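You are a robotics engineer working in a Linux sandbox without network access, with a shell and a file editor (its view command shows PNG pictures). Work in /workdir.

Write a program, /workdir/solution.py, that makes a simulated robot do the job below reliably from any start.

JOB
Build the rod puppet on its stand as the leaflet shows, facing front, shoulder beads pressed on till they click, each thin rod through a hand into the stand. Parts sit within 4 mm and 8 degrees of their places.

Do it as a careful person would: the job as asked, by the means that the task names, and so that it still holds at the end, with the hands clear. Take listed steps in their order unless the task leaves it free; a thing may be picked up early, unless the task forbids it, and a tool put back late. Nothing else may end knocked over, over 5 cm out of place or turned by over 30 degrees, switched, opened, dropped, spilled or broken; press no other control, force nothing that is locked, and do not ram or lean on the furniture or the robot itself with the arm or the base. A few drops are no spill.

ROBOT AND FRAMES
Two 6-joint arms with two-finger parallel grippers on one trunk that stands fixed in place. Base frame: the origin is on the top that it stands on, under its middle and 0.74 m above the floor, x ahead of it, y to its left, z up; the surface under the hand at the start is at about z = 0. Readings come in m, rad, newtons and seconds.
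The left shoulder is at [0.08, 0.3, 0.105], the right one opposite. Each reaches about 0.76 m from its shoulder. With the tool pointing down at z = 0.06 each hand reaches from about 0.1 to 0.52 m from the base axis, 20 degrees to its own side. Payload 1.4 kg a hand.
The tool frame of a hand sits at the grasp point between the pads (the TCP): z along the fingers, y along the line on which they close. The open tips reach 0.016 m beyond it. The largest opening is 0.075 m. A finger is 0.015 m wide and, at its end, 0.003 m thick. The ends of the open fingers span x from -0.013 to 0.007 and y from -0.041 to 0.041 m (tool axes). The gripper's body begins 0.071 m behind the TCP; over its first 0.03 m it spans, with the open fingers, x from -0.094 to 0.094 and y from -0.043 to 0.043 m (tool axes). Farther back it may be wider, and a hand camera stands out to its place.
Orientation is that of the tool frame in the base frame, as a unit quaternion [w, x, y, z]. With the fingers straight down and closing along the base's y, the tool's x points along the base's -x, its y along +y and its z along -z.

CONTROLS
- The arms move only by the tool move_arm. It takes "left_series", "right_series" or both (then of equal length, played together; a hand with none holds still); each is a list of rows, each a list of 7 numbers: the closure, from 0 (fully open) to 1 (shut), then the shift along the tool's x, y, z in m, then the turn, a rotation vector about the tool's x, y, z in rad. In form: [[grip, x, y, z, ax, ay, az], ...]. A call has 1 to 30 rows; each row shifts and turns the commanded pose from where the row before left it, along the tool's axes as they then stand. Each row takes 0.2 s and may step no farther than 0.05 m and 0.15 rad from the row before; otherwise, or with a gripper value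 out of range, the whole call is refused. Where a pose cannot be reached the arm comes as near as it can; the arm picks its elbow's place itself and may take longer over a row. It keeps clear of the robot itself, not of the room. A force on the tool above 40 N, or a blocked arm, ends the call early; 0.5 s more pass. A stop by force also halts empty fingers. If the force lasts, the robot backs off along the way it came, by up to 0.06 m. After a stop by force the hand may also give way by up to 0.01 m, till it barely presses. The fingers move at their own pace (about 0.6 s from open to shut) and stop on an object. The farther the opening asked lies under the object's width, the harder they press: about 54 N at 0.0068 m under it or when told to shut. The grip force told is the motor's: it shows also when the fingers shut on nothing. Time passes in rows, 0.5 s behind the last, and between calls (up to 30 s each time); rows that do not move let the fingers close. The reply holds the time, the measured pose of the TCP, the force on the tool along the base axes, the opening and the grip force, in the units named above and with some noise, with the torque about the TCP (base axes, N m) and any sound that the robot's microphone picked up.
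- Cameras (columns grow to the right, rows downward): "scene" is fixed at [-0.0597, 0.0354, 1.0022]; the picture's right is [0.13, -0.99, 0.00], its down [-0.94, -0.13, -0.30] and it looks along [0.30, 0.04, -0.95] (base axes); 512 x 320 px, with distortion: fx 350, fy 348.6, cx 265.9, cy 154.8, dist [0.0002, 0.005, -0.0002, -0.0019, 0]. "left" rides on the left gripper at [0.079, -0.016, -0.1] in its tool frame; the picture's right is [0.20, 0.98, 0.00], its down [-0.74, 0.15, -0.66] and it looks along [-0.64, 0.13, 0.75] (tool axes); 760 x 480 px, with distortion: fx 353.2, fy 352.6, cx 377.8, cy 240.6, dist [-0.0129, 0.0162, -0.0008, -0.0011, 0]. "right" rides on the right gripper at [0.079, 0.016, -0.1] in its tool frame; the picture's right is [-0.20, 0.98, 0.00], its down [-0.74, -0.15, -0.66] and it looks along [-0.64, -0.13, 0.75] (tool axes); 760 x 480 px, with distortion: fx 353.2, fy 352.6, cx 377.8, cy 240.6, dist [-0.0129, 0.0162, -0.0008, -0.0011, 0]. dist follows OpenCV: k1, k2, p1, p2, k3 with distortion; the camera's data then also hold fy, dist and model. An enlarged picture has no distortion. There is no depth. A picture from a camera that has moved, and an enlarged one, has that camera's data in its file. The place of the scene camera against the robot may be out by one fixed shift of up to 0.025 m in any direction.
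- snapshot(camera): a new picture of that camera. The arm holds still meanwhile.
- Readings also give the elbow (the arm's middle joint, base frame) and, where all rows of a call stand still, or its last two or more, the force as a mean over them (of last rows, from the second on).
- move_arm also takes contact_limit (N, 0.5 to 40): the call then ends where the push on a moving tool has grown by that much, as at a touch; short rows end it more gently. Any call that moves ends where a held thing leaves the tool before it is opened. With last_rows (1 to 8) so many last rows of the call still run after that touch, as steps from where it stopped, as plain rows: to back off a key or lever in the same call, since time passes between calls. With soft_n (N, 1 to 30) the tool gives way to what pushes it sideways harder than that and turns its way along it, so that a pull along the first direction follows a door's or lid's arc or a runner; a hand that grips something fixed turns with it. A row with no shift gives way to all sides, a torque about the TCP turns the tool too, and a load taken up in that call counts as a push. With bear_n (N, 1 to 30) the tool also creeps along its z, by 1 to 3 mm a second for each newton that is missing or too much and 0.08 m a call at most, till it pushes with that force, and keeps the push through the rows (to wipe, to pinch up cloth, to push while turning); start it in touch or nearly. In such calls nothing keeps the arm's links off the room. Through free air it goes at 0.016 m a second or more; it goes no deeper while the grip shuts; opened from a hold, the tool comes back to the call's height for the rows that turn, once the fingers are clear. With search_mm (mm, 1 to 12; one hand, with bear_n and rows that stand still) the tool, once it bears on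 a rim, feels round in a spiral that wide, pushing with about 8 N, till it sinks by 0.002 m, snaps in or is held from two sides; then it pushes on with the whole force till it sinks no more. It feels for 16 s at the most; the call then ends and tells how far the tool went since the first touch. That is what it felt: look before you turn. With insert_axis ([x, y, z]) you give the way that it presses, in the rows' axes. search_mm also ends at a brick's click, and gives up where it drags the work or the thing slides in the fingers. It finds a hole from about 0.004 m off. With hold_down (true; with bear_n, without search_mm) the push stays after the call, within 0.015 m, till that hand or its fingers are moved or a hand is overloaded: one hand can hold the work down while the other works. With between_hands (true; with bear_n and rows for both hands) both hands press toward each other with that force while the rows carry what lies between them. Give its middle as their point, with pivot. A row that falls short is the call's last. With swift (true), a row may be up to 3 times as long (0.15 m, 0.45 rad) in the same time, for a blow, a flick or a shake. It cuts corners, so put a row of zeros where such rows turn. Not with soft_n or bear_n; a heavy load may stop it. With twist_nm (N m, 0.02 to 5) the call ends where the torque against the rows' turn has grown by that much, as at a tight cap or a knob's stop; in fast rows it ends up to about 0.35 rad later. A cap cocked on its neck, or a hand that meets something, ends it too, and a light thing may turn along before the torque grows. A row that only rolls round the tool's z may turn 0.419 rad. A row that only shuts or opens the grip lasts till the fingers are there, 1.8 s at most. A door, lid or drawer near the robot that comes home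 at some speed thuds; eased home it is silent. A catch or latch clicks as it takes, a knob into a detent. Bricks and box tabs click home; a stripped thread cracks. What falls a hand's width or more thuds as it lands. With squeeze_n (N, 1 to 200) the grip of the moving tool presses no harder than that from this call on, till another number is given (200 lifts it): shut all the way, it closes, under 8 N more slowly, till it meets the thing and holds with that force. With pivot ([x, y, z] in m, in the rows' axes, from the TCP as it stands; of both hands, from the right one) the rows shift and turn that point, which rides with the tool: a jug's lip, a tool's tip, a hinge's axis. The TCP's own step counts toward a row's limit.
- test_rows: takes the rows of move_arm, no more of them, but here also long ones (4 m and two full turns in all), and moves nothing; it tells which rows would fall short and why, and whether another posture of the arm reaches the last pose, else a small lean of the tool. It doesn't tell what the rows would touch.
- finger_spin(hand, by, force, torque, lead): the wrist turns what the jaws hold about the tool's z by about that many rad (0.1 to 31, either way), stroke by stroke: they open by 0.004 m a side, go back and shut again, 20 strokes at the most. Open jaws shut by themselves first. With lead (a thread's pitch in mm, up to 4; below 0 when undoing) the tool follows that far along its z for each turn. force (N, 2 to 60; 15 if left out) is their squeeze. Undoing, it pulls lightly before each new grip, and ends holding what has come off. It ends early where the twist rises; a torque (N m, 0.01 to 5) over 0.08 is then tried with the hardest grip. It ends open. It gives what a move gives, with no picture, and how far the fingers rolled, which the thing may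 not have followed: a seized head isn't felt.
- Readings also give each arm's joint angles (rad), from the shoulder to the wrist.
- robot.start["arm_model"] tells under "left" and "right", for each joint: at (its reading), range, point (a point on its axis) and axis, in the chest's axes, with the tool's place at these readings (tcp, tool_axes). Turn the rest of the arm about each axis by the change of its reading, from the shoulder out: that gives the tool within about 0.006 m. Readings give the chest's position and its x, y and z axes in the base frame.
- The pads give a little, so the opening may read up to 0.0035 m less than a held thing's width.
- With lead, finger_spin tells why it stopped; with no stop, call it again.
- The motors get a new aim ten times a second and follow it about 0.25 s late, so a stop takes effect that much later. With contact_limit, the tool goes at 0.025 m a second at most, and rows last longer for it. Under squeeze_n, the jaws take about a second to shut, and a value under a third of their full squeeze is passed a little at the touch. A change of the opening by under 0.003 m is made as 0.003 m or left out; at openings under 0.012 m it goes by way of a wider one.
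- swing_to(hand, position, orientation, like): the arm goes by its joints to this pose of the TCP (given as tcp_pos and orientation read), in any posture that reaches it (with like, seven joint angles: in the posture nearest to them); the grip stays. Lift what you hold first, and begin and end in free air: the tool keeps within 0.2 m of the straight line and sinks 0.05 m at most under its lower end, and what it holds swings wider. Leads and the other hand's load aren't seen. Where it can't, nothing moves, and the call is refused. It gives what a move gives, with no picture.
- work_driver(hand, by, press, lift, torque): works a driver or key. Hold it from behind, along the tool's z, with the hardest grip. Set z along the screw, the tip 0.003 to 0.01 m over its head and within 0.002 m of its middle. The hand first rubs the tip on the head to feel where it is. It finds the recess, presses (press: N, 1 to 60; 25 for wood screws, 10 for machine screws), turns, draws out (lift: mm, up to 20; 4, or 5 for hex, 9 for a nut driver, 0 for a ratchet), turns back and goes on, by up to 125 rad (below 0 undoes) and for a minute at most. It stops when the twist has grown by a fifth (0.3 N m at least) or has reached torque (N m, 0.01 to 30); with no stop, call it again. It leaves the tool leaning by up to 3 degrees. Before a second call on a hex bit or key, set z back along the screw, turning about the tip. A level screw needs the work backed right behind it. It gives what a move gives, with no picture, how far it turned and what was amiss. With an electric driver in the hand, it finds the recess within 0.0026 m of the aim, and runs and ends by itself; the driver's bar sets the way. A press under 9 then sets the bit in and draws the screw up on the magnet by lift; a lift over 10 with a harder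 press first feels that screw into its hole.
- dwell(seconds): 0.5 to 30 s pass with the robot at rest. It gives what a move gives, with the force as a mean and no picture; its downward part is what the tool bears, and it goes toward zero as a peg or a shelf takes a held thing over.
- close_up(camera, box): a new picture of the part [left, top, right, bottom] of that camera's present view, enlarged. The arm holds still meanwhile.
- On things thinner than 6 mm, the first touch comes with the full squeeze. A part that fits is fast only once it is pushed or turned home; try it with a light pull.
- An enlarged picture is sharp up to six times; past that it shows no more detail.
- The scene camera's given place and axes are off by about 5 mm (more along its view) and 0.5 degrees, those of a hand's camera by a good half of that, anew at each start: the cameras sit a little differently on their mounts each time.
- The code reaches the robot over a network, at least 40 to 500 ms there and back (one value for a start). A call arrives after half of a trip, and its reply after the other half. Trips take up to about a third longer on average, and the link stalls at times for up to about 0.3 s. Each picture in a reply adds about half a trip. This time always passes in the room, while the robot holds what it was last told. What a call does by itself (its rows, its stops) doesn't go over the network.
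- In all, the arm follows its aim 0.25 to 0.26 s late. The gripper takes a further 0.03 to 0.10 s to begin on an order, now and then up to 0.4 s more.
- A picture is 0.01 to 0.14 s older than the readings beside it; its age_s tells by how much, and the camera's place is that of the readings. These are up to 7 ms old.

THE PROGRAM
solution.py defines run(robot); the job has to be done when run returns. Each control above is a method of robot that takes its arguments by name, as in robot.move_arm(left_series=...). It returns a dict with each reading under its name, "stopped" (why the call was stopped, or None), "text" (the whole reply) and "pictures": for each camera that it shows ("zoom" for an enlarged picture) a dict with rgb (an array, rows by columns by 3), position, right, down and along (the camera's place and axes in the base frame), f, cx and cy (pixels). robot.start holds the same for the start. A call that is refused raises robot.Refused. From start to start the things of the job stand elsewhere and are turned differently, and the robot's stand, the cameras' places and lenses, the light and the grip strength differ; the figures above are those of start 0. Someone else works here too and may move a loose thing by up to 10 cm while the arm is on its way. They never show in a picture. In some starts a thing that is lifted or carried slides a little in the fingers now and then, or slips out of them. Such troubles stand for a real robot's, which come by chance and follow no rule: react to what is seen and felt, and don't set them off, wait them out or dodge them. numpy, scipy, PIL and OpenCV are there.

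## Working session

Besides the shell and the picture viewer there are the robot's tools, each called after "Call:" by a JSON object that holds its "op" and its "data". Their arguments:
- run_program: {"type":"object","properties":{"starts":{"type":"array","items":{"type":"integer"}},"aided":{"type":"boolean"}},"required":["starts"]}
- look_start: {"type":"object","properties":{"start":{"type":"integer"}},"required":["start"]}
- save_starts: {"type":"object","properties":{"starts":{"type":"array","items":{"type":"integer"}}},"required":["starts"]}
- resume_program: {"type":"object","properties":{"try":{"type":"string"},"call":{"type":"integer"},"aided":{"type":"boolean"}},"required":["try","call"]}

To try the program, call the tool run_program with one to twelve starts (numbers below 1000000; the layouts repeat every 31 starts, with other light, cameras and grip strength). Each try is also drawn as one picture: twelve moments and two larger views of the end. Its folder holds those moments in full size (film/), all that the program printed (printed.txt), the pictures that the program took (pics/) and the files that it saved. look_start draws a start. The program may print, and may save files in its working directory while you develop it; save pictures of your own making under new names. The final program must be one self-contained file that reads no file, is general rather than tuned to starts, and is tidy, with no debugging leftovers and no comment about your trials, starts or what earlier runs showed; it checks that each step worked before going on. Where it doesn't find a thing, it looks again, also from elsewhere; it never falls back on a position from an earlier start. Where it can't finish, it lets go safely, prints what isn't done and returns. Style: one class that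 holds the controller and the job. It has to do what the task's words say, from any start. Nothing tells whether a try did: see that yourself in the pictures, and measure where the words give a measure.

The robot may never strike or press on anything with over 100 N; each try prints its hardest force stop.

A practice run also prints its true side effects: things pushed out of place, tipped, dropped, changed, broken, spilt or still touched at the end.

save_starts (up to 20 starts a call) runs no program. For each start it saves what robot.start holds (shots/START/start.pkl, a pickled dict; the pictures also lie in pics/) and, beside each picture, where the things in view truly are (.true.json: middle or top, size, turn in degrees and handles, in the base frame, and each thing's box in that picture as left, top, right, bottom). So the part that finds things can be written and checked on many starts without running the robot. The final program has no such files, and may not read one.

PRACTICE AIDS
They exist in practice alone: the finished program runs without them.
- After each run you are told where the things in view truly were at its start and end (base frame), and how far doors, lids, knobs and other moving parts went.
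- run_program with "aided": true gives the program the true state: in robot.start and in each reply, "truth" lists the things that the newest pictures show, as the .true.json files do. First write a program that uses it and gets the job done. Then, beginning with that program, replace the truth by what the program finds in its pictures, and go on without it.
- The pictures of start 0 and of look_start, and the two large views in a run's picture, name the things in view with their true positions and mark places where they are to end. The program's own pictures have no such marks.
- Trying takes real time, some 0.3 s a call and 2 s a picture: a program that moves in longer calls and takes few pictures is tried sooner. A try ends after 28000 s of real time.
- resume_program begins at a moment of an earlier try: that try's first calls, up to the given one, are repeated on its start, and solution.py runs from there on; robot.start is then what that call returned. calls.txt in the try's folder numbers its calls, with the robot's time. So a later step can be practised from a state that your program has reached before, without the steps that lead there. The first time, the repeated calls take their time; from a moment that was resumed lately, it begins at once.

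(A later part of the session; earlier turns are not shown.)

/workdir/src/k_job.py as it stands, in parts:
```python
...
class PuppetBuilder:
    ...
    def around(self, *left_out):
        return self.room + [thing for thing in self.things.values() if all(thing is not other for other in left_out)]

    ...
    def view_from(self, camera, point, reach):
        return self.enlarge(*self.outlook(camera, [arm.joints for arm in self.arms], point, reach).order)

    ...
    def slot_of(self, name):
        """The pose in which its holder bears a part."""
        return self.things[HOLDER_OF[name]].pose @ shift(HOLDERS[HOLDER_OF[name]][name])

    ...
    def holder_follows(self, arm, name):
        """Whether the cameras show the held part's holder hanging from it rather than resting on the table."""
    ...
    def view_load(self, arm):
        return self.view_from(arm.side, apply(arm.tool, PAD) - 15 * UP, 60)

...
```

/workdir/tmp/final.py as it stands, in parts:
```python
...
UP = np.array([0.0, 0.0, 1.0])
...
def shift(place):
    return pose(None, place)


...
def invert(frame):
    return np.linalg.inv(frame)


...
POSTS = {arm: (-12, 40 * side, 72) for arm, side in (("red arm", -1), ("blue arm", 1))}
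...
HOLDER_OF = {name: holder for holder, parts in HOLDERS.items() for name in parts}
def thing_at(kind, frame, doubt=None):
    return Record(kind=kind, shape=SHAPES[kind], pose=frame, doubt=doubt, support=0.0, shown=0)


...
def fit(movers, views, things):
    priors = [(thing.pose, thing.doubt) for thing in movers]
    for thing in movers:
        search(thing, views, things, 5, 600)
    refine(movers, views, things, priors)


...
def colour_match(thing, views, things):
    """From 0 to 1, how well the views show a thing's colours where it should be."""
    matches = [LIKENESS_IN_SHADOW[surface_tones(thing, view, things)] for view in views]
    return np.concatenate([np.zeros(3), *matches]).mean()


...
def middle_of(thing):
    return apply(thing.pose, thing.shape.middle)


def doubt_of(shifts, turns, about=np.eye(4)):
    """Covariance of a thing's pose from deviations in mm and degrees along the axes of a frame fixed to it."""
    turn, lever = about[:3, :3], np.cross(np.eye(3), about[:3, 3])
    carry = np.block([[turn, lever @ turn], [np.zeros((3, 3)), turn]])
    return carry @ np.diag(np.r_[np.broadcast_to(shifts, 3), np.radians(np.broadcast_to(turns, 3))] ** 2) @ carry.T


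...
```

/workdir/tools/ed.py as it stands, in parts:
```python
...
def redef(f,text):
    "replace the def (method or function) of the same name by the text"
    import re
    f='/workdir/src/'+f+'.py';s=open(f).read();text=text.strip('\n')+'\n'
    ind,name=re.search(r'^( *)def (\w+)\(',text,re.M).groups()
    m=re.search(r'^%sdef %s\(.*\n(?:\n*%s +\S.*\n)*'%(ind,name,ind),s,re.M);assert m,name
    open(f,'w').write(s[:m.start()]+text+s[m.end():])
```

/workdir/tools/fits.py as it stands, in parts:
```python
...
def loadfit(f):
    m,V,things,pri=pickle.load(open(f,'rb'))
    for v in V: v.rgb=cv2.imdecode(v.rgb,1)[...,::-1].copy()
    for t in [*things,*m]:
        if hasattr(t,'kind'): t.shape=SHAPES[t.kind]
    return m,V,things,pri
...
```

Call:
{"op": "run_program", "data": {"starts": [138,150,80,93,94,95,100,101,105,106,116,118]}}

```text
start 138: the program ran to its end; ended at 1582 s after 831 calls; force stops 0; side effects: none; picture: runs/031_start138/film.png
truly, at the start (base frame, m): thick main rod middle [0.407, -0.205, 0.101], turned -122.0 degrees; batik puppet skirt middle [0.171, 0.381, 0.039], turned 121.0 degrees; red sash ring middle [0.189, 0.127, 0.007], turned 172.0 degrees; green puppet torso middle [0.573, 0.329, 0.027], turned 45.0 degrees; blue collar middle [0.236, 0.215, 0.006], turned -115.0 degrees; white-faced puppet head middle [0.44, 0.242, 0.036], turned -139.0 degrees; gold puppet crown middle [0.341, 0.232, 0.021], turned -168.0 degrees; red-cuffed puppet arm middle [0.156, -0.085, 0.054], turned -102.0 degrees; thin hand rod middle [0.365, -0.271, 0.07], turned -122.0 degrees; blue-cuffed puppet arm middle [0.136, -0.175, 0.054], turned -103.0 degrees; thin hand rod middle [0.328, -0.33, 0.07], turned -122.0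 degrees; rod holder middle [0.362, -0.266, 0.013], turned -122.0 degrees; red paint tin middle [0.604, -0.388, 0.025], turned -99.0 degrees; white paint tin middle [0.568, -0.449, 0.025], turned -59.0 degrees; arm holder middle [0.155, -0.132, 0.042], turned -102.0 degrees; puppet leaflet middle [0.621, -0.026, 0.133], turned -99.0 degrees
truly, at the end (base frame, m): batik puppet skirt middle [0.346, 0.019, 0.065], turned 61.0 degrees; red sash ring middle [0.346, 0.019, 0.111], turned 112.0 degrees; green puppet torso middle [0.345, 0.019, 0.144], turned -99.0 degrees; blue collar middle [0.345, 0.019, 0.174], turned -75.0 degrees; white-faced puppet head middle [0.349, 0.019, 0.216], turned -100.0 degrees; gold puppet crown middle [0.346, 0.019, 0.261], turned 123.0 degrees; red-cuffed puppet arm middle [0.33, 0.058, 0.133], turned -100.0 degrees; thin hand rod middle [0.308, 0.065, 0.07], turned -80.0 degrees; blue-cuffed puppet arm middle [0.319, -0.014, 0.133], turned -97.0 degrees; thin hand rod middle [0.295, -0.014, 0.07], turned -80.0 degrees; red shoulder bead middle [0.35, 0.048, 0.171], turned -114.0 degrees; red shoulder bead middle [0.341, -0.01, 0.171], turned 50.0 degrees; rod holder middle [0.362, -0.266, 0.013], turned -122.0 degrees; arm holder middle [0.157, -0.132, 0.042], turned -102.0 degrees
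done

start 150: the program ran to its end; ended at 1554 s after 853 calls; force stops 0; side effects: none; picture: runs/031_start150/film.png
truly, at the start (base frame, m): thick main rod middle [0.379, -0.133, 0.101], turned -98.0 degrees; batik puppet skirt middle [0.422, 0.254, 0.039], turned -6.0 degrees; red sash ring middle [0.46, 0.469, 0.007], turned 2.0 degrees; green puppet torso middle [0.346, 0.504, 0.027], turned -105.0 degrees; blue collar middle [0.208, 0.086, 0.006], turned 142.0 degrees; white-faced puppet head middle [0.271, 0.172, 0.036], turned 138.0 degrees; gold puppet crown middle [0.333, 0.336, 0.021], turned 53.0 degrees; red-cuffed puppet arm middle [0.133, -0.045, 0.054], turned -103.0 degrees; thin hand rod middle [0.368, -0.21, 0.07], turned -98.0 degrees; blue-cuffed puppet arm middle [0.112, -0.134, 0.054], turned -103.0 degrees; thin hand rod middle [0.358, -0.28, 0.07], turned -98.0 degrees; rod holder middle [0.363, -0.207, 0.013], turned -98.0 degrees; white paint tin middle [0.568, -0.379, 0.025], turned -59.0 degrees; red paint tin middle [0.604, -0.318, 0.025], turned -99.0 degrees; puppet leaflet middle [0.614, 0.042, 0.133], turned -98.0 degrees; arm holder middle [0.131, -0.091, 0.042], turned -103.0 degrees
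truly, at the end (base frame, m): batik puppet skirt middle [0.346, 0.089, 0.065], turned 63.0 degrees; red sash ring middle [0.346, 0.088, 0.111], turned -56.0 degrees; green puppet torso middle [0.346, 0.088, 0.144], turned -99.0 degrees; blue collar middle [0.346, 0.088, 0.174], turned 103.0 degrees; white-faced puppet head middle [0.349, 0.089, 0.216], turned -99.0 degrees; gold puppet crown middle [0.346, 0.09, 0.261], turned 53.0 degrees; red-cuffed puppet arm middle [0.331, 0.128, 0.133], turned -102.0 degrees; thin hand rod middle [0.308, 0.136, 0.07], turned -69.0 degrees; blue-cuffed puppet arm middle [0.319, 0.056, 0.133], turned -99.0 degrees; thin hand rod middle [0.296, 0.056, 0.07], turned -60.0 degrees; red shoulder bead middle [0.342, 0.06, 0.171], turned 135.0 degrees; red shoulder bead middle [0.351, 0.117, 0.171], turned 126.0 degrees; rod holder middle [0.363, -0.207, 0.013], turned -98.0 degrees; arm holder middle [0.131, -0.092, 0.042], turned -103.0 degrees; white paint tin middle [0.568, -0.379, 0.025], turned -59.0 degrees
done

start 80: the program ran to its end; ended at 1399 s after 791 calls; force stops 0; side effects: none; picture: runs/031_start80/film.png
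truly, at the start (base frame, m): thick main rod middle [0.399, -0.263, 0.101], turned -96.0 degrees; batik puppet skirt middle [0.37, 0.371, 0.039], turned 162.0 degrees; red sash ring middle [0.177, -0.053, 0.007], turned 150.0 degrees; green puppet torso middle [0.171, 0.151, 0.027], turned 59.0 degrees; blue collar middle [0.323, 0.146, 0.006], turned -12.0 degrees; white-faced puppet head middle [0.211, 0.079, 0.036], turned 94.0 degrees; gold puppet crown middle [0.604, 0.334, 0.021], turned 49.0 degrees; red-cuffed puppet arm middle [0.243, -0.205, 0.054], turned -101.0 degrees; thin hand rod middle [0.39, -0.34, 0.07], turned -96.0 degrees; blue-cuffed puppet arm middle [0.224, -0.295, 0.054], turned -102.0 degrees; thin hand rod middle [0.382, -0.405, 0.07], turned -96.0 degrees; rod holder middle [0.385, -0.337, 0.013], turned -96.0 degrees; arm holder middle [0.243, -0.252, 0.042], turned -101.0 degrees; white paint tin middle [0.568, -0.52, 0.025], turned -59.0 degrees; red paint tin middle [0.604, -0.459, 0.025], turned -99.0 degrees; puppet leaflet middle [0.621, -0.097, 0.133], turned -99.0 degrees
truly, at the end (base frame, m): batik puppet skirt middle [0.345, -0.052, 0.065], turned 62.0 degrees; red sash ring middle [0.345, -0.052, 0.111], turned 168.0 degrees; green puppet torso middle [0.345, -0.052, 0.144], turned -99.0 degrees; blue collar middle [0.345, -0.052, 0.174], turned -52.0 degrees; white-faced puppet head middle [0.347, -0.053, 0.216], turned -98.0 degrees; gold puppet crown middle [0.345, -0.052, 0.261], turned -11.0 degrees; red-cuffed puppet arm middle [0.33, -0.013, 0.133], turned -101.0 degrees; thin hand rod middle [0.308, -0.005, 0.07], turned -89.0 degrees; blue-cuffed puppet arm middle [0.319, -0.085, 0.133], turned -96.0 degrees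; red shoulder bead middle [0.35, -0.023, 0.171], turned 74.0 degrees; arm holder middle [0.243, -0.251, 0.042], turned -101.0 degrees; rod holder middle [0.385, -0.337, 0.013], turned -96.0 degrees
done

start 93: the program ran to its end; ended at 1516 s after 848 calls; force stops 0; side effects: none; picture: runs/031_start93/film.png
truly, at the start (base frame, m): thick main rod middle [0.392, -0.166, 0.101], turned -99.0 degrees; batik puppet skirt middle [0.185, 0.06, 0.039], turned -83.0 degrees; red sash ring middle [0.247, 0.126, 0.007], turned 142.0 degrees; green puppet torso middle [0.341, 0.271, 0.027], turned -53.0 degrees; blue collar middle [0.241, 0.307, 0.006], turned -45.0 degrees; white-faced puppet head middle [0.334, 0.16, 0.036], turned 126.0 degrees; gold puppet crown middle [0.393, 0.372, 0.021], turned 37.0 degrees; red-cuffed puppet arm middle [0.117, -0.109, 0.054], turned -64.0 degrees; thin hand rod middle [0.379, -0.243, 0.07], turned -99.0 degrees; blue-cuffed puppet arm middle [0.157, -0.192, 0.054], turned -64.0 degrees; thin hand rod middle [0.368, -0.312, 0.07], turned -99.0 degrees; red shoulder bead middle [0.26, -0.335, 0.008], turned -99.0 degrees; red shoulder bead middle [0.298, -0.358, 0.008], turned 131.0 degrees; rod holder middle [0.375, -0.239, 0.013], turned -99.0 degrees; red paint tin middle [0.604, -0.388, 0.025], turned -99.0 degrees; white paint tin middle [0.568, -0.449, 0.025], turned -59.0 degrees
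truly, at the end (base frame, m): batik puppet skirt middle [0.346, 0.019, 0.065], turned -23.0 degrees; red sash ring middle [0.346, 0.019, 0.111], turned -168.0 degrees; green puppet torso middle [0.346, 0.019, 0.144], turned -98.0 degrees; blue collar middle [0.345, 0.019, 0.174], turned -164.0 degrees; white-faced puppet head middle [0.348, 0.018, 0.216], turned -99.0 degrees; gold puppet crown middle [0.345, 0.018, 0.261], turned -11.0 degrees; red-cuffed puppet arm middle [0.329, 0.058, 0.133], turned -101.0 degrees; thin hand rod middle [0.308, 0.066, 0.07], turned -70.0 degrees; blue-cuffed puppet arm middle [0.319, -0.013, 0.133], turned -98.0 degrees; thin hand rod middle [0.296, -0.013, 0.07], turned -59.0 degrees; red shoulder bead middle [0.342, -0.01, 0.171], turned -87.0 degrees; red shoulder bead middle [0.35, 0.048, 0.171], turned 153.0 degrees; rod holder middle [0.375, -0.239, 0.013], turned -99.0 degrees; arm holder middle [0.146, -0.146, 0.042], turned -64.0 degrees
done

start 94: the program ran to its end; ended at 1442 s after 773 calls; force stops 0; side effects: none; picture: runs/031_start94/film.png
truly, at the start (base frame, m): thick main rod middle [0.392, -0.414, 0.101], turned -90.0 degrees; batik puppet skirt middle [0.485, -0.005, 0.039], turned 92.0 degrees; red sash ring middle [0.212, -0.173, 0.007], turned -98.0 degrees; green puppet torso middle [0.335, 0.24, 0.027], turned 10.0 degrees; blue collar middle [0.332, -0.042, 0.006], turned -80.0 degrees; white-faced puppet head middle [0.51, 0.157, 0.036], turned -52.0 degrees; gold puppet crown middle [0.419, -0.053, 0.021], turned -26.0 degrees; red-cuffed puppet arm middle [0.203, -0.394, 0.054], turned -137.0 degrees; thin hand rod middle [0.391, -0.489, 0.07], turned -90.0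 degrees; blue-cuffed puppet arm middle [0.136, -0.457, 0.054], turned -137.0 degrees; thin hand rod middle [0.391, -0.559, 0.07], turned -90.0 degrees; red shoulder bead middle [0.226, -0.464, 0.008], turned -73.0 degrees; red shoulder bead middle [0.173, -0.576, 0.008], turned -114.0 degrees; arm holder middle [0.176, -0.432, 0.042], turned -137.0 degrees; rod holder middle [0.386, -0.487, 0.013], turned -90.0 degrees; folded yellow t-shirt middle [0.374, 0.649, 0.031], turned -98.0 degrees
truly, at the end (base frame, m): batik puppet skirt middle [0.347, -0.193, 0.065], turned 42.0 degrees; red sash ring middle [0.347, -0.193, 0.111], turned -59.0 degrees; green puppet torso middle [0.346, -0.192, 0.144], turned -100.0 degrees; blue collar middle [0.347, -0.192, 0.174], turned -109.0 degrees; white-faced puppet head middle [0.35, -0.193, 0.216], turned -100.0 degrees; gold puppet crown middle [0.347, -0.192, 0.261], turned -14.0 degrees; red-cuffed puppet arm middle [0.331, -0.154, 0.133], turned -98.0 degrees; blue-cuffed puppet arm middle [0.319, -0.225, 0.133], turned -96.0 degrees; thin hand rod middle [0.296, -0.227, 0.07], turned -18.0 degrees; arm holder middle [0.176, -0.434, 0.042], turned -137.0 degrees; rod holder middle [0.387, -0.487, 0.013], turned -90.0 degrees; folded yellow t-shirt middle [0.374, 0.649, 0.031], turned -98.0 degrees; folded yellow t-shirt middle [0.382, 0.649, 0.01], turned -101.0 degrees
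done

start 95: the program ran to its end; ended at 1997 s after 1014 calls; force stops 0; side effects: none; picture: runs/031_start95/film.png
truly, at the start (base frame, m): thick main rod middle [0.349, -0.426, 0.101], turned -93.0 degrees; batik puppet skirt middle [0.462, -0.041, 0.039], turned 58.0 degrees; red sash ring middle [0.108, -0.129, 0.007], turned 180.0 degrees; green puppet torso middle [0.379, 0.084, 0.027], turned 42.0 degrees; blue collar middle [0.204, 0.017, 0.006], turned -155.0 degrees; white-faced puppet head middle [0.246, 0.227, 0.036], turned -52.0 degrees; gold puppet crown middle [0.339, 0.177, 0.021], turned -7.0 degrees; red-cuffed puppet arm middle [0.15, -0.35, 0.054], turned -105.0 degrees; thin hand rod middle [0.345, -0.504, 0.07], turned -93.0 degrees; blue-cuffed puppet arm middle [0.126, -0.438, 0.054], turned -106.0 degrees; thin hand rod middle [0.342, -0.573, 0.07], turned -93.0 degrees; red shoulder bead middle [0.121, -0.592, 0.008], turned -29.0 degrees; red shoulder bead middle [0.237, -0.584, 0.008], turned -133.0 degrees; arm holder middle [0.147, -0.397, 0.042], turned -106.0 degrees; rod holder middle [0.34, -0.501, 0.013], turned -93.0 degrees; folded yellow t-shirt middle [0.374, 0.649, 0.031], turned -98.0 degrees
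truly, at the end (base frame, m): batik puppet skirt middle [0.347, -0.193, 0.065], turned -12.0 degrees; red sash ring middle [0.347, -0.193, 0.111], turned 46.0 degrees; green puppet torso middle [0.347, -0.193, 0.144], turned -98.0 degrees; blue collar middle [0.347, -0.193, 0.174], turned 168.0 degrees; white-faced puppet head middle [0.349, -0.194, 0.216], turned -99.0 degrees; gold puppet crown middle [0.347, -0.194, 0.261], turned -45.0 degrees; red-cuffed puppet arm middle [0.331, -0.154, 0.133], turned -100.0 degrees; thin hand rod middle [0.309, -0.147, 0.07], turned -60.0 degrees; blue-cuffed puppet arm middle [0.32, -0.225, 0.133], turned -99.0 degrees; thin hand rod middle [0.297, -0.225, 0.07], turned -39.0 degrees; red shoulder bead middle [0.343, -0.222, 0.171], turned 93.0 degrees; red shoulder bead middle [0.351, -0.165, 0.171], turned -24.0 degrees; arm holder middle [0.146, -0.4, 0.042], turned -105.0 degrees; rod holder middle [0.34, -0.501, 0.013], turned -93.0 degrees
done

start 100: the program ran to its end; ended at 1411 s after 817 calls; force stops 0; side effects: none; picture: runs/031_start100/film.png
truly, at the start (base frame, m): thick main rod middle [0.412, -0.214, 0.101], turned -115.0 degrees; batik puppet skirt middle [0.392, 0.186, 0.039], turned -54.0 degrees; red sash ring middle [0.202, 0.312, 0.007], turned 126.0 degrees; green puppet torso middle [0.485, 0.353, 0.027], turned 44.0 degrees; blue collar middle [0.273, 0.36, 0.006], turned 137.0 degrees; white-faced puppet head middle [0.323, 0.464, 0.036], turned -127.0 degrees; gold puppet crown middle [0.296, 0.227, 0.021], turned -95.0 degrees; red-cuffed puppet arm middle [0.117, -0.146, 0.054], turned -65.0 degrees; thin hand rod middle [0.379, -0.285, 0.07], turned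 -115.0 degrees; blue-cuffed puppet arm middle [0.156, -0.23, 0.054], turned -65.0 degrees; thin hand rod middle [0.35, -0.348, 0.07], turned -115.0 degrees; rod holder middle [0.376, -0.28, 0.013], turned -115.0 degrees; red paint tin middle [0.604, -0.388, 0.025], turned -99.0 degrees; white paint tin middle [0.568, -0.449, 0.025], turned -59.0 degrees; arm holder middle [0.145, -0.184, 0.042], turned -65.0 degrees; puppet leaflet middle [0.621, -0.026, 0.133], turned -99.0 degrees
truly, at the end (base frame, m): batik puppet skirt middle [0.345, 0.019, 0.065], turned -54.0 degrees; red sash ring middle [0.345, 0.02, 0.111], turned 6.0 degrees; green puppet torso middle [0.345, 0.02, 0.144], turned -98.0 degrees; blue collar middle [0.344, 0.02, 0.174], turned 137.0 degrees; white-faced puppet head middle [0.346, 0.02, 0.216], turned -100.0 degrees; gold puppet crown middle [0.343, 0.021, 0.261], turned -66.0 degrees; red-cuffed puppet arm middle [0.329, 0.059, 0.133], turned -100.0 degrees; thin hand rod middle [0.307, 0.066, 0.07], turned -79.0 degrees; blue-cuffed puppet arm middle [0.318, -0.013, 0.133], turned -96.0 degrees; thin hand rod middle [0.296, -0.014, 0.07], turned -70.0 degrees; red shoulder bead middle [0.349, 0.049, 0.171], turned -133.0 degrees; red shoulder bead middle [0.341, -0.009, 0.171], turned -161.0 degrees; arm holder middle [0.145, -0.183, 0.042], turned -65.0 degrees; rod holder middle [0.376, -0.28, 0.013], turned -115.0 degrees; white paint tin middle [0.568, -0.449, 0.025], turned -59.0 degrees
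done

start 101: the program ran to its end; ended at 1524 s after 857 calls; force stops 0; side effects: none; picture: runs/031_start101/film.png
truly, at the start (base frame, m): thick main rod middle [0.454, -0.16, 0.101], turned -130.0 degrees; batik puppet skirt middle [0.362, 0.204, 0.039], turned 63.0 degrees; red sash ring middle [0.294, 0.29, 0.007], turned -8.0 degrees; green puppet torso middle [0.178, 0.423, 0.027], turned 67.0 degrees; blue collar middle [0.49, 0.289, 0.006], turned 69.0 degrees; white-faced puppet head middle [0.236, 0.19, 0.036], turned -101.0 degrees; gold puppet crown middle [0.529, 0.484, 0.021], turned -121.0 degrees; red-cuffed puppet arm middle [0.16, -0.111, 0.054], turned -75.0 degrees; thin hand rod middle [0.405, -0.22, 0.07], turned -130.0 degrees; blue-cuffed puppet arm middle [0.183, -0.2, 0.054], turned -76.0 degrees; thin hand rod middle [0.36, -0.274, 0.07], turned -130.0 degrees; rod holder middle [0.402, -0.215, 0.013], turned -130.0 degrees; white paint tin middle [0.604, -0.414, 0.025], turned -59.0 degrees; red paint tin middle [0.639, -0.353, 0.025], turned -99.0 degrees; arm holder middle [0.18, -0.153, 0.042], turned -75.0 degrees; puppet leaflet middle [0.656, 0.009, 0.133], turned -99.0 degrees
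truly, at the end (base frame, m): batik puppet skirt middle [0.381, 0.054, 0.065], turned 81.0 degrees; red sash ring middle [0.381, 0.054, 0.111], turned 30.0 degrees; green puppet torso middle [0.381, 0.054, 0.144], turned -100.0 degrees; blue collar middle [0.381, 0.055, 0.174], turned 20.0 degrees; white-faced puppet head middle [0.384, 0.055, 0.216], turned -100.0 degrees; gold puppet crown middle [0.381, 0.055, 0.261], turned 179.0 degrees; red-cuffed puppet arm middle [0.366, 0.094, 0.133], turned -101.0 degrees; thin hand rod middle [0.344, 0.101, 0.07], turned -99.0 degrees; blue-cuffed puppet arm middle [0.353, 0.022, 0.133], turned -98.0 degrees; thin hand rod middle [0.331, 0.022, 0.07], turned -99.0 degrees; red shoulder bead middle [0.376, 0.026, 0.171], turned -120.0 degrees; red shoulder bead middle [0.386, 0.083, 0.171], turned 32.0 degrees; arm holder middle [0.18, -0.153, 0.042], turned -76.0 degrees; rod holder middle [0.403, -0.215, 0.013], turned -130.0 degrees
done

start 105: the program ran to its end; ended at 1496 s after 818 calls; force stops 0; side effects: none; picture: runs/031_start105/film.png
truly, at the start (base frame, m): thick main rod middle [0.409, -0.11, 0.101], turned -113.0 degrees; batik puppet skirt middle [0.54, 0.395, 0.039], turned -41.0 degrees; red sash ring middle [0.451, 0.224, 0.007], turned 119.0 degrees; green puppet torso middle [0.19, 0.123, 0.027], turned -46.0 degrees; blue collar middle [0.321, 0.515, 0.006], turned 178.0 degrees; white-faced puppet head middle [0.208, 0.537, 0.036], turned 145.0 degrees; gold puppet crown middle [0.287, 0.256, 0.021], turned 3.0 degrees; red-cuffed puppet arm middle [0.21, -0.114, 0.054], turned -119.0 degrees; thin hand rod middle [0.379, -0.181, 0.07], turned -113.0 degrees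; blue-cuffed puppet arm middle [0.165, -0.194, 0.054], turned -120.0 degrees; thin hand rod middle [0.351, -0.245, 0.07], turned -113.0 degrees; red shoulder bead middle [0.173, -0.293, 0.008], turned -133.0 degrees; red shoulder bead middle [0.25, -0.283, 0.008], turned -111.0 degrees; rod holder middle [0.375, -0.177, 0.013], turned -113.0 degrees; white paint tin middle [0.568, -0.379, 0.025], turned -59.0 degrees; red paint tin middle [0.604, -0.318, 0.025], turned -99.0 degrees
truly, at the end (base frame, m): batik puppet skirt middle [0.346, 0.089, 0.065], turned -120.0 degrees; red sash ring middle [0.346, 0.089, 0.111], turned 91.0 degrees; green puppet torso middle [0.345, 0.089, 0.144], turned -99.0 degrees; blue collar middle [0.345, 0.089, 0.174], turned 102.0 degrees; white-faced puppet head middle [0.347, 0.089, 0.216], turned -99.0 degrees; gold puppet crown middle [0.344, 0.089, 0.261], turned -86.0 degrees; red-cuffed puppet arm middle [0.33, 0.129, 0.133], turned -103.0 degrees; thin hand rod middle [0.308, 0.136, 0.07], turned -80.0 degrees; blue-cuffed puppet arm middle [0.318, 0.057, 0.133], turned -99.0 degrees; thin hand rod middle [0.296, 0.057, 0.07], turned -79.0 degrees; red shoulder bead middle [0.35, 0.117, 0.171], turned -104.0 degrees; red shoulder bead middle [0.341, 0.06, 0.171], turned -133.0 degrees; arm holder middle [0.197, -0.16, 0.042], turned -120.0 degrees; rod holder middle [0.375, -0.177, 0.013], turned -113.0 degrees; white paint tin middle [0.568, -0.379, 0.025], turned -59.0 degrees
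done

start 106: the program ran to its end; ended at 1301 s after 795 calls; force stops 0; side effects: none; picture: runs/031_start106/film.png
truly, at the start (base frame, m): thick main rod middle [0.389, -0.198, 0.101], turned -96.0 degrees; batik puppet skirt middle [0.318, 0.193, 0.039], turned 135.0 degrees; red sash ring middle [0.137, 0.0, 0.007], turned -120.0 degrees; green puppet torso middle [0.208, 0.047, 0.027], turned 67.0 degrees; white-faced puppet head middle [0.408, 0.363, 0.036], turned -65.0 degrees; gold puppet crown middle [0.46, 0.205, 0.021], turned -69.0 degrees; red-cuffed puppet arm middle [0.14, -0.158, 0.054], turned -67.0 degrees; thin hand rod middle [0.382, -0.275, 0.07], turned -96.0 degrees; blue-cuffed puppet arm middle [0.175, -0.243, 0.054], turned -68.0 degrees; thin hand rod middle [0.375, -0.345, 0.07], turned -96.0 degrees; red shoulder bead middle [0.186, -0.34, 0.008], turned 101.0 degrees; red shoulder bead middle [0.215, -0.31, 0.008], turned -148.0 degrees; rod holder middle [0.377, -0.272, 0.013], turned -96.0 degrees; red paint tin middle [0.604, -0.388, 0.025], turned -99.0 degrees; arm holder middle [0.166, -0.197, 0.042], turned -68.0 degrees; puppet leaflet middle [0.621, -0.026, 0.133], turned -99.0 degrees
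truly, at the end (base frame, m): batik puppet skirt middle [0.345, 0.019, 0.065], turned 155.0 degrees; red sash ring middle [0.345, 0.019, 0.111], turned -110.0 degrees; green puppet torso middle [0.345, 0.019, 0.144], turned -98.0 degrees; blue collar middle [0.345, 0.019, 0.174], turned 6.0 degrees; white-faced puppet head middle [0.347, 0.019, 0.216], turned -101.0 degrees; gold puppet crown middle [0.344, 0.02, 0.261], turned -109.0 degrees; red-cuffed puppet arm middle [0.329, 0.059, 0.133], turned -103.0 degrees; thin hand rod middle [0.308, 0.066, 0.07], turned -90.0 degrees; blue-cuffed puppet arm middle [0.319, -0.013, 0.133], turned -98.0 degrees; thin hand rod middle [0.296, -0.013, 0.07], turned -49.0 degrees; red shoulder bead middle [0.349, 0.048, 0.171], turned 90.0 degrees; red shoulder bead middle [0.341, -0.01, 0.171], turned -158.0 degrees; arm holder middle [0.166, -0.197, 0.042], turned -68.0 degrees; rod holder middle [0.377, -0.272, 0.013], turned -96.0 degrees
done

start 116: the simulator could not run this start; take another

start 118: the program ran to its end; ended at 1519 s after 742 calls; force stops 0; side effects: none; picture: runs/031_start118/film.png
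truly, at the start (base frame, m): thick main rod middle [0.395, -0.39, 0.101], turned -104.0 degrees; batik puppet skirt middle [0.199, -0.105, 0.039], turned 134.0 degrees; red sash ring middle [0.175, 0.121, 0.007], turned 109.0 degrees; green puppet torso middle [0.461, 0.083, 0.027], turned -100.0 degrees; blue collar middle [0.275, -0.042, 0.006], turned 147.0 degrees; white-faced puppet head middle [0.356, 0.201, 0.036], turned -133.0 degrees; gold puppet crown middle [0.117, -0.007, 0.021], turned -19.0 degrees; red-cuffed puppet arm middle [0.185, -0.348, 0.054], turned -107.0 degrees; thin hand rod middle [0.376, -0.466, 0.07], turned -104.0 degrees; blue-cuffed puppet arm middle [0.158, -0.436, 0.054], turned -107.0 degrees; thin hand rod middle [0.359, -0.534, 0.07], turned -104.0 degrees; red shoulder bead middle [0.139, -0.566, 0.008], turned -82.0 degrees; arm holder middle [0.18, -0.395, 0.042], turned -107.0 degrees; rod holder middle [0.372, -0.462, 0.013], turned -104.0 degrees; folded yellow t-shirt middle [0.374, 0.649, 0.031], turned -98.0 degrees; folded yellow t-shirt middle [0.382, 0.649, 0.01], turned -101.0 degrees
truly, at the end (base frame, m): batik puppet skirt middle [0.346, -0.193, 0.065], turned 84.0 degrees; red sash ring middle [0.346, -0.193, 0.111], turned 39.0 degrees; green puppet torso middle [0.346, -0.193, 0.144], turned -101.0 degrees; blue collar middle [0.346, -0.193, 0.174], turned 120.0 degrees; white-faced puppet head middle [0.348, -0.194, 0.216], turned -98.0 degrees; gold puppet crown middle [0.345, -0.194, 0.261], turned -117.0 degrees; red-cuffed puppet arm middle [0.331, -0.154, 0.133], turned -100.0 degrees; thin hand rod middle [0.309, -0.146, 0.07], turned -70.0 degrees; blue-cuffed puppet arm middle [0.318,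 -0.225, 0.132], turned -97.0 degrees; thin hand rod middle [0.295, -0.226, 0.07], turned -49.0 degrees; red shoulder bead middle [0.352, -0.164, 0.171], turned 36.0 degrees; arm holder middle [0.181, -0.395, 0.042], turned -107.0 degrees; rod holder middle [0.372, -0.462, 0.013], turned -104.0 degrees; folded yellow t-shirt middle [0.374, 0.649, 0.031], turned -98.0 degrees; folded yellow t-shirt middle [0.382, 0.649, 0.01], turned -101.0 degrees
done
```

```bash
cd /workdir && grep -H -E "RECOVER|ERROR|FORGET|thud|STOPPED|REFUSED|press False|follows True" runs/031_*/log.txt | cut -c10-150; grep -hE "fit [lr]s (rod|arm) holder" runs/031*/log.txt | awk '{print $5,$7}' | paste - - | awk '{print $1,$2,$4}' | sort | tr '\n' ';'; echo; awk '/STEP a main rod/,/STEP a skirt/' runs/031_start138/log.txt | cut -c1-150 | head -70
```

```text
start101/log.txt: 428  782 RECOVER Missing the bead is not where it was
start101/log.txt: 428  782 FORGET bead
start101/log.txt: 462  817 RECOVER Setback the first bead cannot be fitted as it is held
start101/log.txt: 463  817 RECOVER Setback the first bead cannot be fitted as it is held
start105/log.txt: 374  709 RECOVER Setback the left arm was stopped
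start118/log.txt: 421  878 FORGET bead
start93/log.txt: 220  426 RECOVER Missing the torso is not where it was
start93/log.txt: 220  426 FORGET torso
start95/log.txt: 124  270 STOPPED stopped in row 10 (right hand): the held thing left the tool; the commanded pose is now the measured one
start95/log.txt: 124  270 RECOVER Setback the right arm was stopped
start95/log.txt: 124  270 RECOVER Missing the skirt has slipped out of the fingers
start95/log.txt: 124  270 FORGET skirt
arm s56/223 s37/327;arm s59/113 s33/175;arm s59/181 s53/248;arm s59/222 s29/240;arm s61/235 s41/376;arm s66/252 s38/420;arm s66/328 s31/328;arm s66/338 s40/450;arm s66/448 s36/474;arm s66/467 s41/500;arm s66/520 s27/495;arm s67/250 s42/248;arm s67/342 s40/302;arm s68/195 s31/197;arm s68/323 s26/331;arm s68/488 s38/518;arm s69/255 s38/239;arm s70/307 s32/312;arm s70/387 s35/498;arm s71/400 s41/370;arm s71/473 s26/435;arm s75/278 s37/259;rod s57/136 s49/147;rod s64/104 s25/113;rod s64/116 s66/120;rod s64/192 s57/193;rod s68/239 s18/210;rod s69/255 s41/267;rod s70/137 s50/129;rod s70/178 s21/219;rod s70/241 s34/247;rod s70/249 s15/210;rod s71/203 s23/257;rod s71/211 s10/217;rod s71/215 s29/280;rod s71/225 s22/174;rod s71/232 s35/250;rod s71/260 s36/203;rod s71/260 s39/287;rod s72/241 s32/283;rod s73/182 s16/232;rod s73/220 s65/171;rod s73/260 s40/272;rod s74/260 s37/272;rod s75/160 s25/107;rod s75/227 s49/211;rod s75/260 s17/260;rod s76/293 s41/316;rod s77/190 s30/185;rod s77/223 s27/226;rod s77/246 s15/244;rod s78/95 s25/146;rod s79/134 s52/131;rod s84/108 s52/126;rod s85/222 s28/209;
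  56  117 === STEP a main rod cpu 30
  61  128 plan main rod right tilt -35 w12 cost 4.6 at(401 -200 8)  
  66  136   fit r main rod s94/51 d(-0.6 0.1 0.0) r(0.1 -0.0 -0.0)
  70  144   fit r main rod s84/62 d(-0.2 -0.3 0.1) r(-0.0 0.1 0.0)
  72  148 picked op 10.6 off (-0.0 0.0 -0.3)
  77  154   fit rs rod holder s75/160 d(0.4 0.9 1.0) r(-0.0 -0.0 -0.1)
  77  154   fit rs rod holder s25/107 d(0.1 -3.3 -0.4) r(0.5 -0.3 0.3)
  77  154 follows False
  78  154   fit r main rod s80/43 d(-0.9 -0.3 -0.3) r(-0.1 0.4 0.0)
  84  167   fit sl stand s63/468 d(0.1 -0.1 0.2) r(-0.2 0.1 0.0) main rod s82/74 d(1.4 0.3 -1.2) r(-0.2 -0.1 -0.0)
  84  167  measured (1.0 2.4 16.8) tilt (-0.3 -0.3) (0.0 0.2)
  85  169   carry 8.0 (-0.6 -0.2 6.3) F (1 1 1) op 10.6
  87  169   fit sl stand s63/469 d(-0.2 -0.0 0.1) r(-0.2 -0.0 -0.0) main rod s76/76 d(0.1 1.1 0.6) r(-0.3 -0.1 0.0)
  87  169  measured (-0.5 1.4 6.9) tilt (0.6 0.9) (-0.1 0.3)
  88  172   carry 3.0 (-0.4 0.8 5.2) F (-2 -2 -0) op 10.6
  89  174   carry 3.0 (0.0 -0.1 5.5) F (4 4 3) op 10.6
  90  176   carry -2.0 (0.5 1.0 -1.3) F (-5 -6 -4) op 10.6
  91  178   carry -4.8 (-0.0 -0.4 -7.1) F (-2 -3 -2) op 10.6
  92  180   carry 0.0 (0.1 0.2 2.0) F (4 5 3) op 10.6
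  92  180 let go
 104  203   fit lsrr main rod s77/267 d(-0.4 -0.8 1.1) r(-0.1 0.1 -0.0)
 104  203 home main rod top (0.0 -0.0) h 0.0  | yaws | true 
 104  203 === STEP a skirt cpu 34
```

```bash
cd /workdir && awk '/STEP a skirt/,/STEP a sash/' runs/031_start95/log.txt | grep -v carry | cut -c1-150 | head -40; grep -E "STEP|plan " runs/031_start95/log.txt | cut -c1-110; echo; grep -B8 -A8 "RECOVER" runs/031_start105/log.txt | cut -c1-220; echo; grep -B12 -A14 "462  817 RECOVER" runs/031_start101/log.txt | cut -c1-150
```

```text
 105  223 === STEP a skirt cpu 36
 110  239 plan skirt right tilt -59 w39 cost 7.1 at(488 -41 0)  
 115  251   fit r skirt s79/173 d(-0.2 2.5 1.1) r(0.0 -0.0 0.0)
 119  258   fit r skirt s68/130 d(0.5 0.5 -0.0) r(-0.0 -0.0 -0.0)
 121  264 picked op 38.2 off (-0.1 -0.0 -0.5)
 124  270 STOPPED stopped in row 10 (right hand): the held thing left the tool; the commanded pose is now the measured one
 124  270 RECOVER Setback the right arm was stopped
 124  270 RECOVER Missing the skirt has slipped out of the fingers
 124  270 FORGET skirt
 143  281 find skirt False ('0.55', '(521 155 28)')
 147  299 explore 1 [('left', True), ('left', 0)]
 147  299 find skirt True ('0.47', '(521 156 28)')
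 149  311 plan skirt left tilt -48 w45 cost 18.3 at(521 156 28) spot(115 126) 
 154  324   fit l skirt s58/260 d(-0.0 -0.1 0.3) r(0.1 0.3 0.4)
 159  334   fit l skirt s76/158 d(0.1 0.0 0.0) r(-0.0 -0.0 -0.3)
 161  339 picked op 44.1 off (0.1 0.0 0.7)
 168  352   fit l skirt s75/178 d(0.3 0.0 0.1) r(-0.4 -0.8 -0.0)
 170  358 let go
 175  363   fit l skirt s60/247 d(-2.8 -2.9 0.3) r(0.3 0.5 2.0)
 178  372 plan skirt right tilt -72 w42 cost 7.7 at(113 126 29)  
 184  387   fit r skirt s34/237 d(1.7 2.9 -0.4) r(-0.2 -0.4 -2.0)
 184  387   fit r skirt s46/234 d(-0.2 -0.5 0.1) r(-0.0 -0.0 -0.4)
 188  395   fit r skirt s49/147 d(-2.6 0.2 -0.4) r(-0.1 -0.2 0.3)
 188  395   fit r skirt s50/146 d(-2.8 0.1 -0.6) r(-0.1 -0.1 0.4)
 191  401 picked op 41.4 off (0.2 0.0 0.9)
 195  407   fit r skirt s59/152 d(-0.7 0.2 0.2) r(-0.2 -0.2 -0.6)
 195  407   fit r skirt s63/152 d(-0.4 -0.2 -0.5) r(-0.4 -0.7 -0.5)
 206  438   align left (6.1 -1.5 1.1)
 206  438   fit rll main rod s72/102 d(-0.4 -0.8 0.1) r(-0.1 0.0 -0.0) skirt s56/575 d(0.8 3.9 0.9) r(1.0 -0.4 -0.0)
 206  438   fit rll main rod s72/102 d(-0.9 0.6 0.2) r(-0.1 0.1 0.0) skirt s60/546 d(0.1 3.2 0.9) r(0.5 -0.7 0.0)
 206  438  measured (-0.2 5.3 16.0) tilt (0.6 -0.4) (0.0 0.1)
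 212  451   fit rll main rod s87/118 d(-1.1 1.3 0.1) r(-0.1 0.2 0.0) skirt s72/495 d(0.5 2.0 0.2) r(0.8 -0.3 -0.0)
 212  451   fit rll main rod s87/118 d(-1.1 1.3 0.1) r(-0.1 0.2 0.0) skirt s72/495 d(0.5 1.9 0.2) r(0.8 -0.3 -0.0)
 212  451  measured (0.9 -1.8 7.1) tilt (0.3 0.2) (0.2 0.1)
 230  485 let go
 240  506   align right (1.2 -5.2 -5.6)
 240  506   fit lrr skirt s66/676 d(0.5 0.4 1.7) r(-0.8 -0.4 -0.0)
 240  506 home skirt top (0.0 -0.0) h 0.0  | yaws | true 
 240  506 === STEP a sash cpu 68
  53  129 === STEP a main rod cpu 32
  59  146 plan main rod right tilt -35 w12 cost 3.9 at(373 -432 6)  
 105  223 === STEP a skirt cpu 36
 110  239 plan skirt right tilt -59 w39 cost 7.1 at(488 -41 0)  
 149  311 plan skirt left tilt -48 w45 cost 18.3 at(521 156 28) spot(115 126) 
 178  372 plan skirt right tilt -72 w42 cost 7.7 at(113 126 29)  
 240  506 === STEP a sash cpu 68
 246  524 plan sash right tilt -35 w39 cost 8.4 at(127 -132 0)  
 291  613 === STEP a torso cpu 75
 297  628 plan torso right tilt -35 w29 cost 11.9 at(402 87 0)  
 348  727 plan torso left tilt -72 w6 cost 5.1 at(370 -196 118)  turn torso -104
 379  791 === STEP a red arm cpu 88
 384  805 plan red arm left tilt -66 w15 cost 9.4 at(191 -368 73)  
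 452  923 === STEP a blue arm cpu 111
 457  937 plan blue arm right tilt 6 w15 cost 10.7 at(169 -445 72)  turn blue arm -164
 485 1001 plan blue arm right tilt -42 w15 cost 4.9 at(169 -447 72)  
 536 1082 === STEP a first bead cpu 121
 539 1090 plan first bead right tilt -24 w14 cost 5.0 at(261 -593 0)  
 589 1173 === STEP a second bead cpu 130
 594 1189 plan second bead right tilt -29 w14 cost 4.7 at(143 -602 0)  
 637 1258 === STEP s torso cpu 138
 643 1276 plan torso right tilt -29 w14 cost 2.1 at(359 -223 164)  turn torso 11
 663 1306 === STEP a collar cpu 141
 666 1313 plan collar right tilt -35 w34 cost 3.9 at(224 17 -0)  
 702 1375 === STEP a head cpu 147
 707 1389 plan head right tilt -48 w10 cost 5.4 at(264 229 0)  
 758 1481 === STEP a crown cpu 159
 763 1496 plan crown right tilt -42 w37 cost 5.4 at(362 180 -0)  
 798 1563 === STEP s torso cpu 166
 804 1580 plan torso right tilt 35 w14 cost 3.1 at(363 -224 164)  turn torso 5
 824 1611 === STEP a first thin rod cpu 176
 827 1625 plan first thin rod right tilt -53 w12 cost 4.7 at(369 -507 7)  
 891 1756 === STEP a second thin rod cpu 193
 896 1774 plan second thin rod right tilt -48 w12 cost 4.3 at(366 -578 7)  
 961 1889 === STEP a first thin rod cpu 209
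 963 1889 === STEP a second thin rod cpu 211
 966 1889 === STEP a head cpu 213
 972 1914 plan head right tilt -53 w43 cost 3.3 at(370 -196 180)  turn head -4
 995 1957 === STEP a crown cpu 219
 997 1957 === STEP a first thin rod cpu 220
1002 1970 === STEP a second thin rod cpu 224
1004 1970 === STEP a head cpu 226
1006 1970 === STEP a crown cpu 227

 359  672   fit ls torso s55/506 d(-0.5 0.6 -0.0) r(-0.2 0.3 0.6)
 359  672   fit ls blue arm s80/464 d(0.2 -0.3 1.0) r(0.9 -2.1 -0.5)
 359  672 home blue arm top (0.0 -0.0) h 0.0 yaw -1.3 | yaws 3 -2 3 | true 
 359  672 === STEP a first bead cpu 80
 364  687 plan first bead left tilt -42 w14 cost 8.9 at(189 -285 -0)  
 370  701   fit l bead s85/92 d(-0.1 0.1 0.0) r(0.0 -0.0 0.0)
 374  709 TEXT left hand out of reach, approached as far as the arm can: row 1 (row 1: the arm would meet the other arm; short by 0.005 m and 0.0 rad)
 374  709 SETBACK pick Setback the left arm was stopped
 374  709 RECOVER Setback the left arm was stopped
 379  734 plan first bead right tilt 12 w14 cost 9.9 at(189 -285 -0) spot(163 13) 
 384  744   fit r bead s65/86 d(0.0 -0.2 -0.0) r(-0.0 0.0 -0.0)
 388  750   fit r bead s64/84 d(0.0 0.0 -0.0) r(-0.0 0.0 -0.0)
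 390  754 picked op 12.5 off (-0.3 0.0 -0.7)
 397  765   fit r bead s66/44 d(-0.2 -0.1 -0.4) r(-0.1 0.5 -0.0)
 397  765   fit r bead s66/44 d(-0.2 -0.2 -1.0) r(-0.1 0.4 -0.0)
 398  768   carry 0.0 (0.5 -1.0 -1.7) F (2 -0 1) op 12.5
 399  770   carry 0.0 (0.6 0.5 1.4) F (2 1 1) op 12.5

 423  773 plan first bead right tilt -35 w14 cost 9.6 at(249 -369 -0)  
 428  782   fit r bead s5/94 d(2.4 0.2 -0.0) r(0.0 -0.0 0.0)
 428  782   fit r bead s8/94 d(-0.2 -8.6 0.2) r(-0.0 0.0 0.0)
 428  782 SETBACK pick Missing the bead is not where it was
 428  782 RECOVER Missing the bead is not where it was
 428  782 FORGET bead
 447  788 find first bead True ('0.41', '(291 -410 0)')
 447  788 plan first bead right tilt -35 w14 cost 10.8 at(291 -410 0)  
 452  802   fit r bead s88/94 d(-0.1 -0.2 0.1) r(0.0 -0.0 0.0)
 456  808   fit r bead s89/92 d(0.3 -0.0 0.0) r(-0.0 -0.0 -0.0)
 458  812 picked op 12.5 off (0.5 0.0 0.4)
 462  817   fit r bead s91/64 d(-0.4 0.2 0.7) r(-1.1 0.1 0.0)
 462  817 RECOVER Setback the first bead cannot be fitted as it is held
 463  817   fit r bead s93/63 d(-0.2 0.1 0.4) r(-1.2 0.1 -0.0)
 463  817 RECOVER Setback the first bead cannot be fitted as it is held
 464  817   fit r bead s91/63 d(-0.2 0.1 0.2) r(-1.0 0.1 -0.0)
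 470  833   fit rl torso s48/512 d(-0.3 0.1 0.1) r(0.6 -0.2 0.2)
 470  833   fit rl torso s59/463 d(-0.8 0.2 0.1) r(0.3 0.0 -0.2) bead s75/97 d(3.9 2.8 1.0) r(-0.2 -0.2 0.0)
 470  833  measured (3.3 1.4 18.4) tilt (0.8 0.2) (-0.0 -0.3)
 471  836   carry 8.0 (0.4 -0.8 11.4) F (7 8 4) op 12.5
 473  836   fit rl torso s46/520 d(0.1 0.3 0.0) r(0.4 -0.2 -0.4)
 473  836   fit rl torso s56/460 d(0.1 0.5 -0.1) r(0.2 -0.3 -0.0) bead s87/98 d(0.2 0.7 -0.3) r(0.4 -0.0 -0.0)
 473  836  measured (0.6 -0.4 11.0) tilt (0.4 -1.2) (-0.3 -0.2)
 474  839   carry 3.0 (1.1 0.5 3.4) F (4 3 3) op 12.5
 475  841   carry 3.0 (-0.6 -0.0 6.0) F (7 7 4) op 12.5
 476  842   carry 3.0 (0.2 0.5 2.7) F (-5 -5 -3) op 12.5
 477  844   carry -2.0 (-0.1 0.0 0.7) F (7 6 5) op 12.5
```

```bash
cd /workdir/tools && cat > /tmp/e2.py <<'P'
from ed import *
redef('k_job','''    def holder_follows(self, arm, name):
        """Whether the held part's holder is seen to hang from it rather than to rest on the table.

        The rod holder lies outside the view of a hand that holds a rod."""
        holder, slot, merits = self.things[HOLDER_OF[name]], self.slot_of(name), []
        views = [self.view_load(arm) if name in POSTS else self.view_from("scene", middle_of(holder), 150)]
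        for rise, tip in ((np.zeros(3), 0.05), ((arm.held.pose - slot)[:3, 3], 3)):
            seen = thing_at(holder.kind, shift(rise) @ holder.pose, doubt_of(2, (tip, tip, 3), invert(holder.pose) @ slot))
            fit([seen], views, self.around(holder))
            merits.append(seen.support * colour_match(seen, views, self.around(holder)))
        return seen.shown > 80 and merits[1] > max(merits[0] + 0.15, 0.37)
''')
P
PYTHONPATH=. python /tmp/e2.py && python undef.py; grep -n -A14 "def holder_follows" ../src/k_job.py; cat > tjam2.py <<'P'
from fits import *
o=[]
for f in sorted(glob.glob('../runs/031_*/fits/*holder.pkl')):
    m,V,things,pri=loadfit(f)
    if len(V)!=2: continue
    h=m[0];h.pose=pri[0][0];V=V[:1] if h.kind=='arm holder' else V[1:]
    r=[]
    for rise,tip in((0,.05),(70 if int(f.split('/')[-1][:4])<130 else 40,3)):
        s=thing_at(h.kind,shift(rise*UP)@h.pose,doubt_of(2,(tip,tip,3)));fit([s],V,things);r+=[round(100*s.support*colour_match(s,V,things)),s.shown]
    o.append((h.kind[:3],*r))
print(*['%s %d/%d %d/%d;'%x for x in sorted(o)])
P
OPENBLAS_NUM_THREADS=1 python tjam2.py
```

```text
self attrs unknown set() lines 2471 longest 150
747:    def holder_follows(self, arm, name):
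748-        """Whether the held part's holder is seen to hang from it rather than to rest on the table.
749-
750-        The rod holder lies outside the view of a hand that holds a rod."""
751-        holder, slot, merits = self.things[HOLDER_OF[name]], self.slot_of(name), []
752-        views = [self.view_load(arm) if name in POSTS else self.view_from("scene", middle_of(holder), 150)]
753-        for rise, tip in ((np.zeros(3), 0.05), ((arm.held.pose - slot)[:3, 3], 3)):
754-            seen = thing_at(holder.kind, shift(rise) @ holder.pose, doubt_of(2, (tip, tip, 3), invert(holder.pose) @ slot))
755-            fit([seen], views, self.around(holder))
756-            merits.append(seen.support * colour_match(seen, views, self.around(holder)))
757-        return seen.shown > 80 and merits[1] > max(merits[0] + 0.15, 0.37)
758-
759-    def check_grip(self, arm):
760-        if arm.opening < max(arm.width - 12, 2):
761-            thing, arm.held = arm.held, None
arm 42/40 7/133; arm 48/89 21/113; arm 48/118 10/249; arm 49/150 11/207; arm 50/159 15/249; arm 51/123 15/190; arm 53/139 14/145; arm 55/86 19/123; arm 55/103 17/130; arm 56/152 12/143; arm 57/140 16/157; arm 57/228 18/219; arm 57/232 17/259; arm 59/140 20/139; arm 59/146 24/154; arm 60/260 22/207; arm 61/146 16/160; arm 62/162 17/125; arm 63/135 19/122; arm 64/138 18/144; arm 64/249 28/237; arm 65/260 19/201; rod 56/136 58/134; rod 60/116 61/119; rod 62/103 17/107; rod 63/192 59/185; rod 65/239 17/217; rod 66/137 45/128; rod 66/232 38/200; rod 66/255 36/253; rod 67/177 16/218; rod 68/203 40/196; rod 68/241 32/237; rod 69/215 37/204; rod 69/225 21/175; rod 70/160 28/106; rod 70/190 23/176; rod 70/227 23/194; rod 70/260 24/260; rod 71/95 19/128; rod 71/182 17/234; rod 71/220 44/167; rod 71/241 24/243; rod 71/260 31/259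; rod 71/260 39/230; rod 72/260 14/260; rod 72/260 28/260; rod 73/223 24/205; rod 73/227 64/227; rod 74/134 45/131; rod 74/190 13/94; rod 74/247 14/237; rod 77/231 39/223; rod 79/108 48/125; rod 82/222 28/214;
```

```bash
cd /workdir && for d in runs/028_*; do echo "$(basename $d): $(grep -E 'INJECT [^d]|ERROR|END' $d/log.txt | cut -c11- | sed -E 's/\[\(.*\)\]//' | cut -c1-110 | tr '\n' ';')"; done; grep -H "left the tool" runs/0*/log.txt | cut -c6-60
```

```text
028_start0: INJECT skirt tip;INJECT collar high;ERROR  Missing('the collar cannot be taken where it seems to be');
028_start1: INJECT sash high;INJECT torso high;INJECT head high;INJECT crown tip;END -3 -1 2 -1 rod-1(-2.0 2.1 z0 t1) rod+1(-0.4 -0.7 z0 t1);
028_start10: INJECT skirt tip;INJECT second bead high;INJECT head tip;INJECT crown high;END -3 0 1 1 rod-1(-3.4 2.2 z0 t1) rod+1(-1.6 -1.6 z0 t0);
028_start11: INJECT skirt high;INJECT torso lift;INJECT head high;INJECT crown tip;INJECT second thin rod lift;END 0 -2 0 0 rod+1(-0.6 -1.4 z0 t0) rod-1(-1.1 0.5 z0 t0);
028_start2: INJECT skirt high;INJECT torso tip;INJECT head high;ERROR  Missing('the head cannot be taken where it seems to be');
028_start3: INJECT main rod lift;INJECT second bead high;ERROR  Setback('the left arm was stopped');
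028_start4: INJECT skirt high;INJECT first bead lift;INJECT head high;INJECT crown high;INJECT first thin rod lift;END -1 -3 2 0 rod-1(-1.1 0.5 z0 t0) rod+1(-1.6 -1.6 z0 t1);
028_start5: INJECT skirt tip;INJECT collar tip;INJECT head high;INJECT crown tip;END 0 -2 0 0 rod-1(-2.1 0.5 z0 t2) rod+1(-1.1 -1.9 z0 t2);
028_start6: INJECT sash high;INJECT torso high;INJECT first bead tip;ERROR  Setback('the torso is not seen');
028_start7: INJECT skirt high;INJECT red arm lift;INJECT head tip;INJECT crown tip;END 0 -3 2 0 rod-1(-2.4 0.3 z0 t1) rod+1(-2.1 -0.6 z0 t1);
028_start8: INJECT torso high;INJECT blue arm high;ERROR  Setback('not found: blue arm');
028_start9: INJECT collar high;INJECT head high;ERROR  Missing('the head cannot be taken where it seems to be');
024_start4/log.txt: 147  296 STOPPED stopped in row 8 (
026_start51/log.txt: 548 1014 STOPPED stopped in row 5 
026_start57/log.txt: 587  963 STOPPED stopped in row 6 
027_start63/log.txt: 572 1231 STOPPED stopped in row 9 
027_start87/log.txt: 113  258 STOPPED stopped in row 5 
031_start95/log.txt: 124  270 STOPPED stopped in row 10
```

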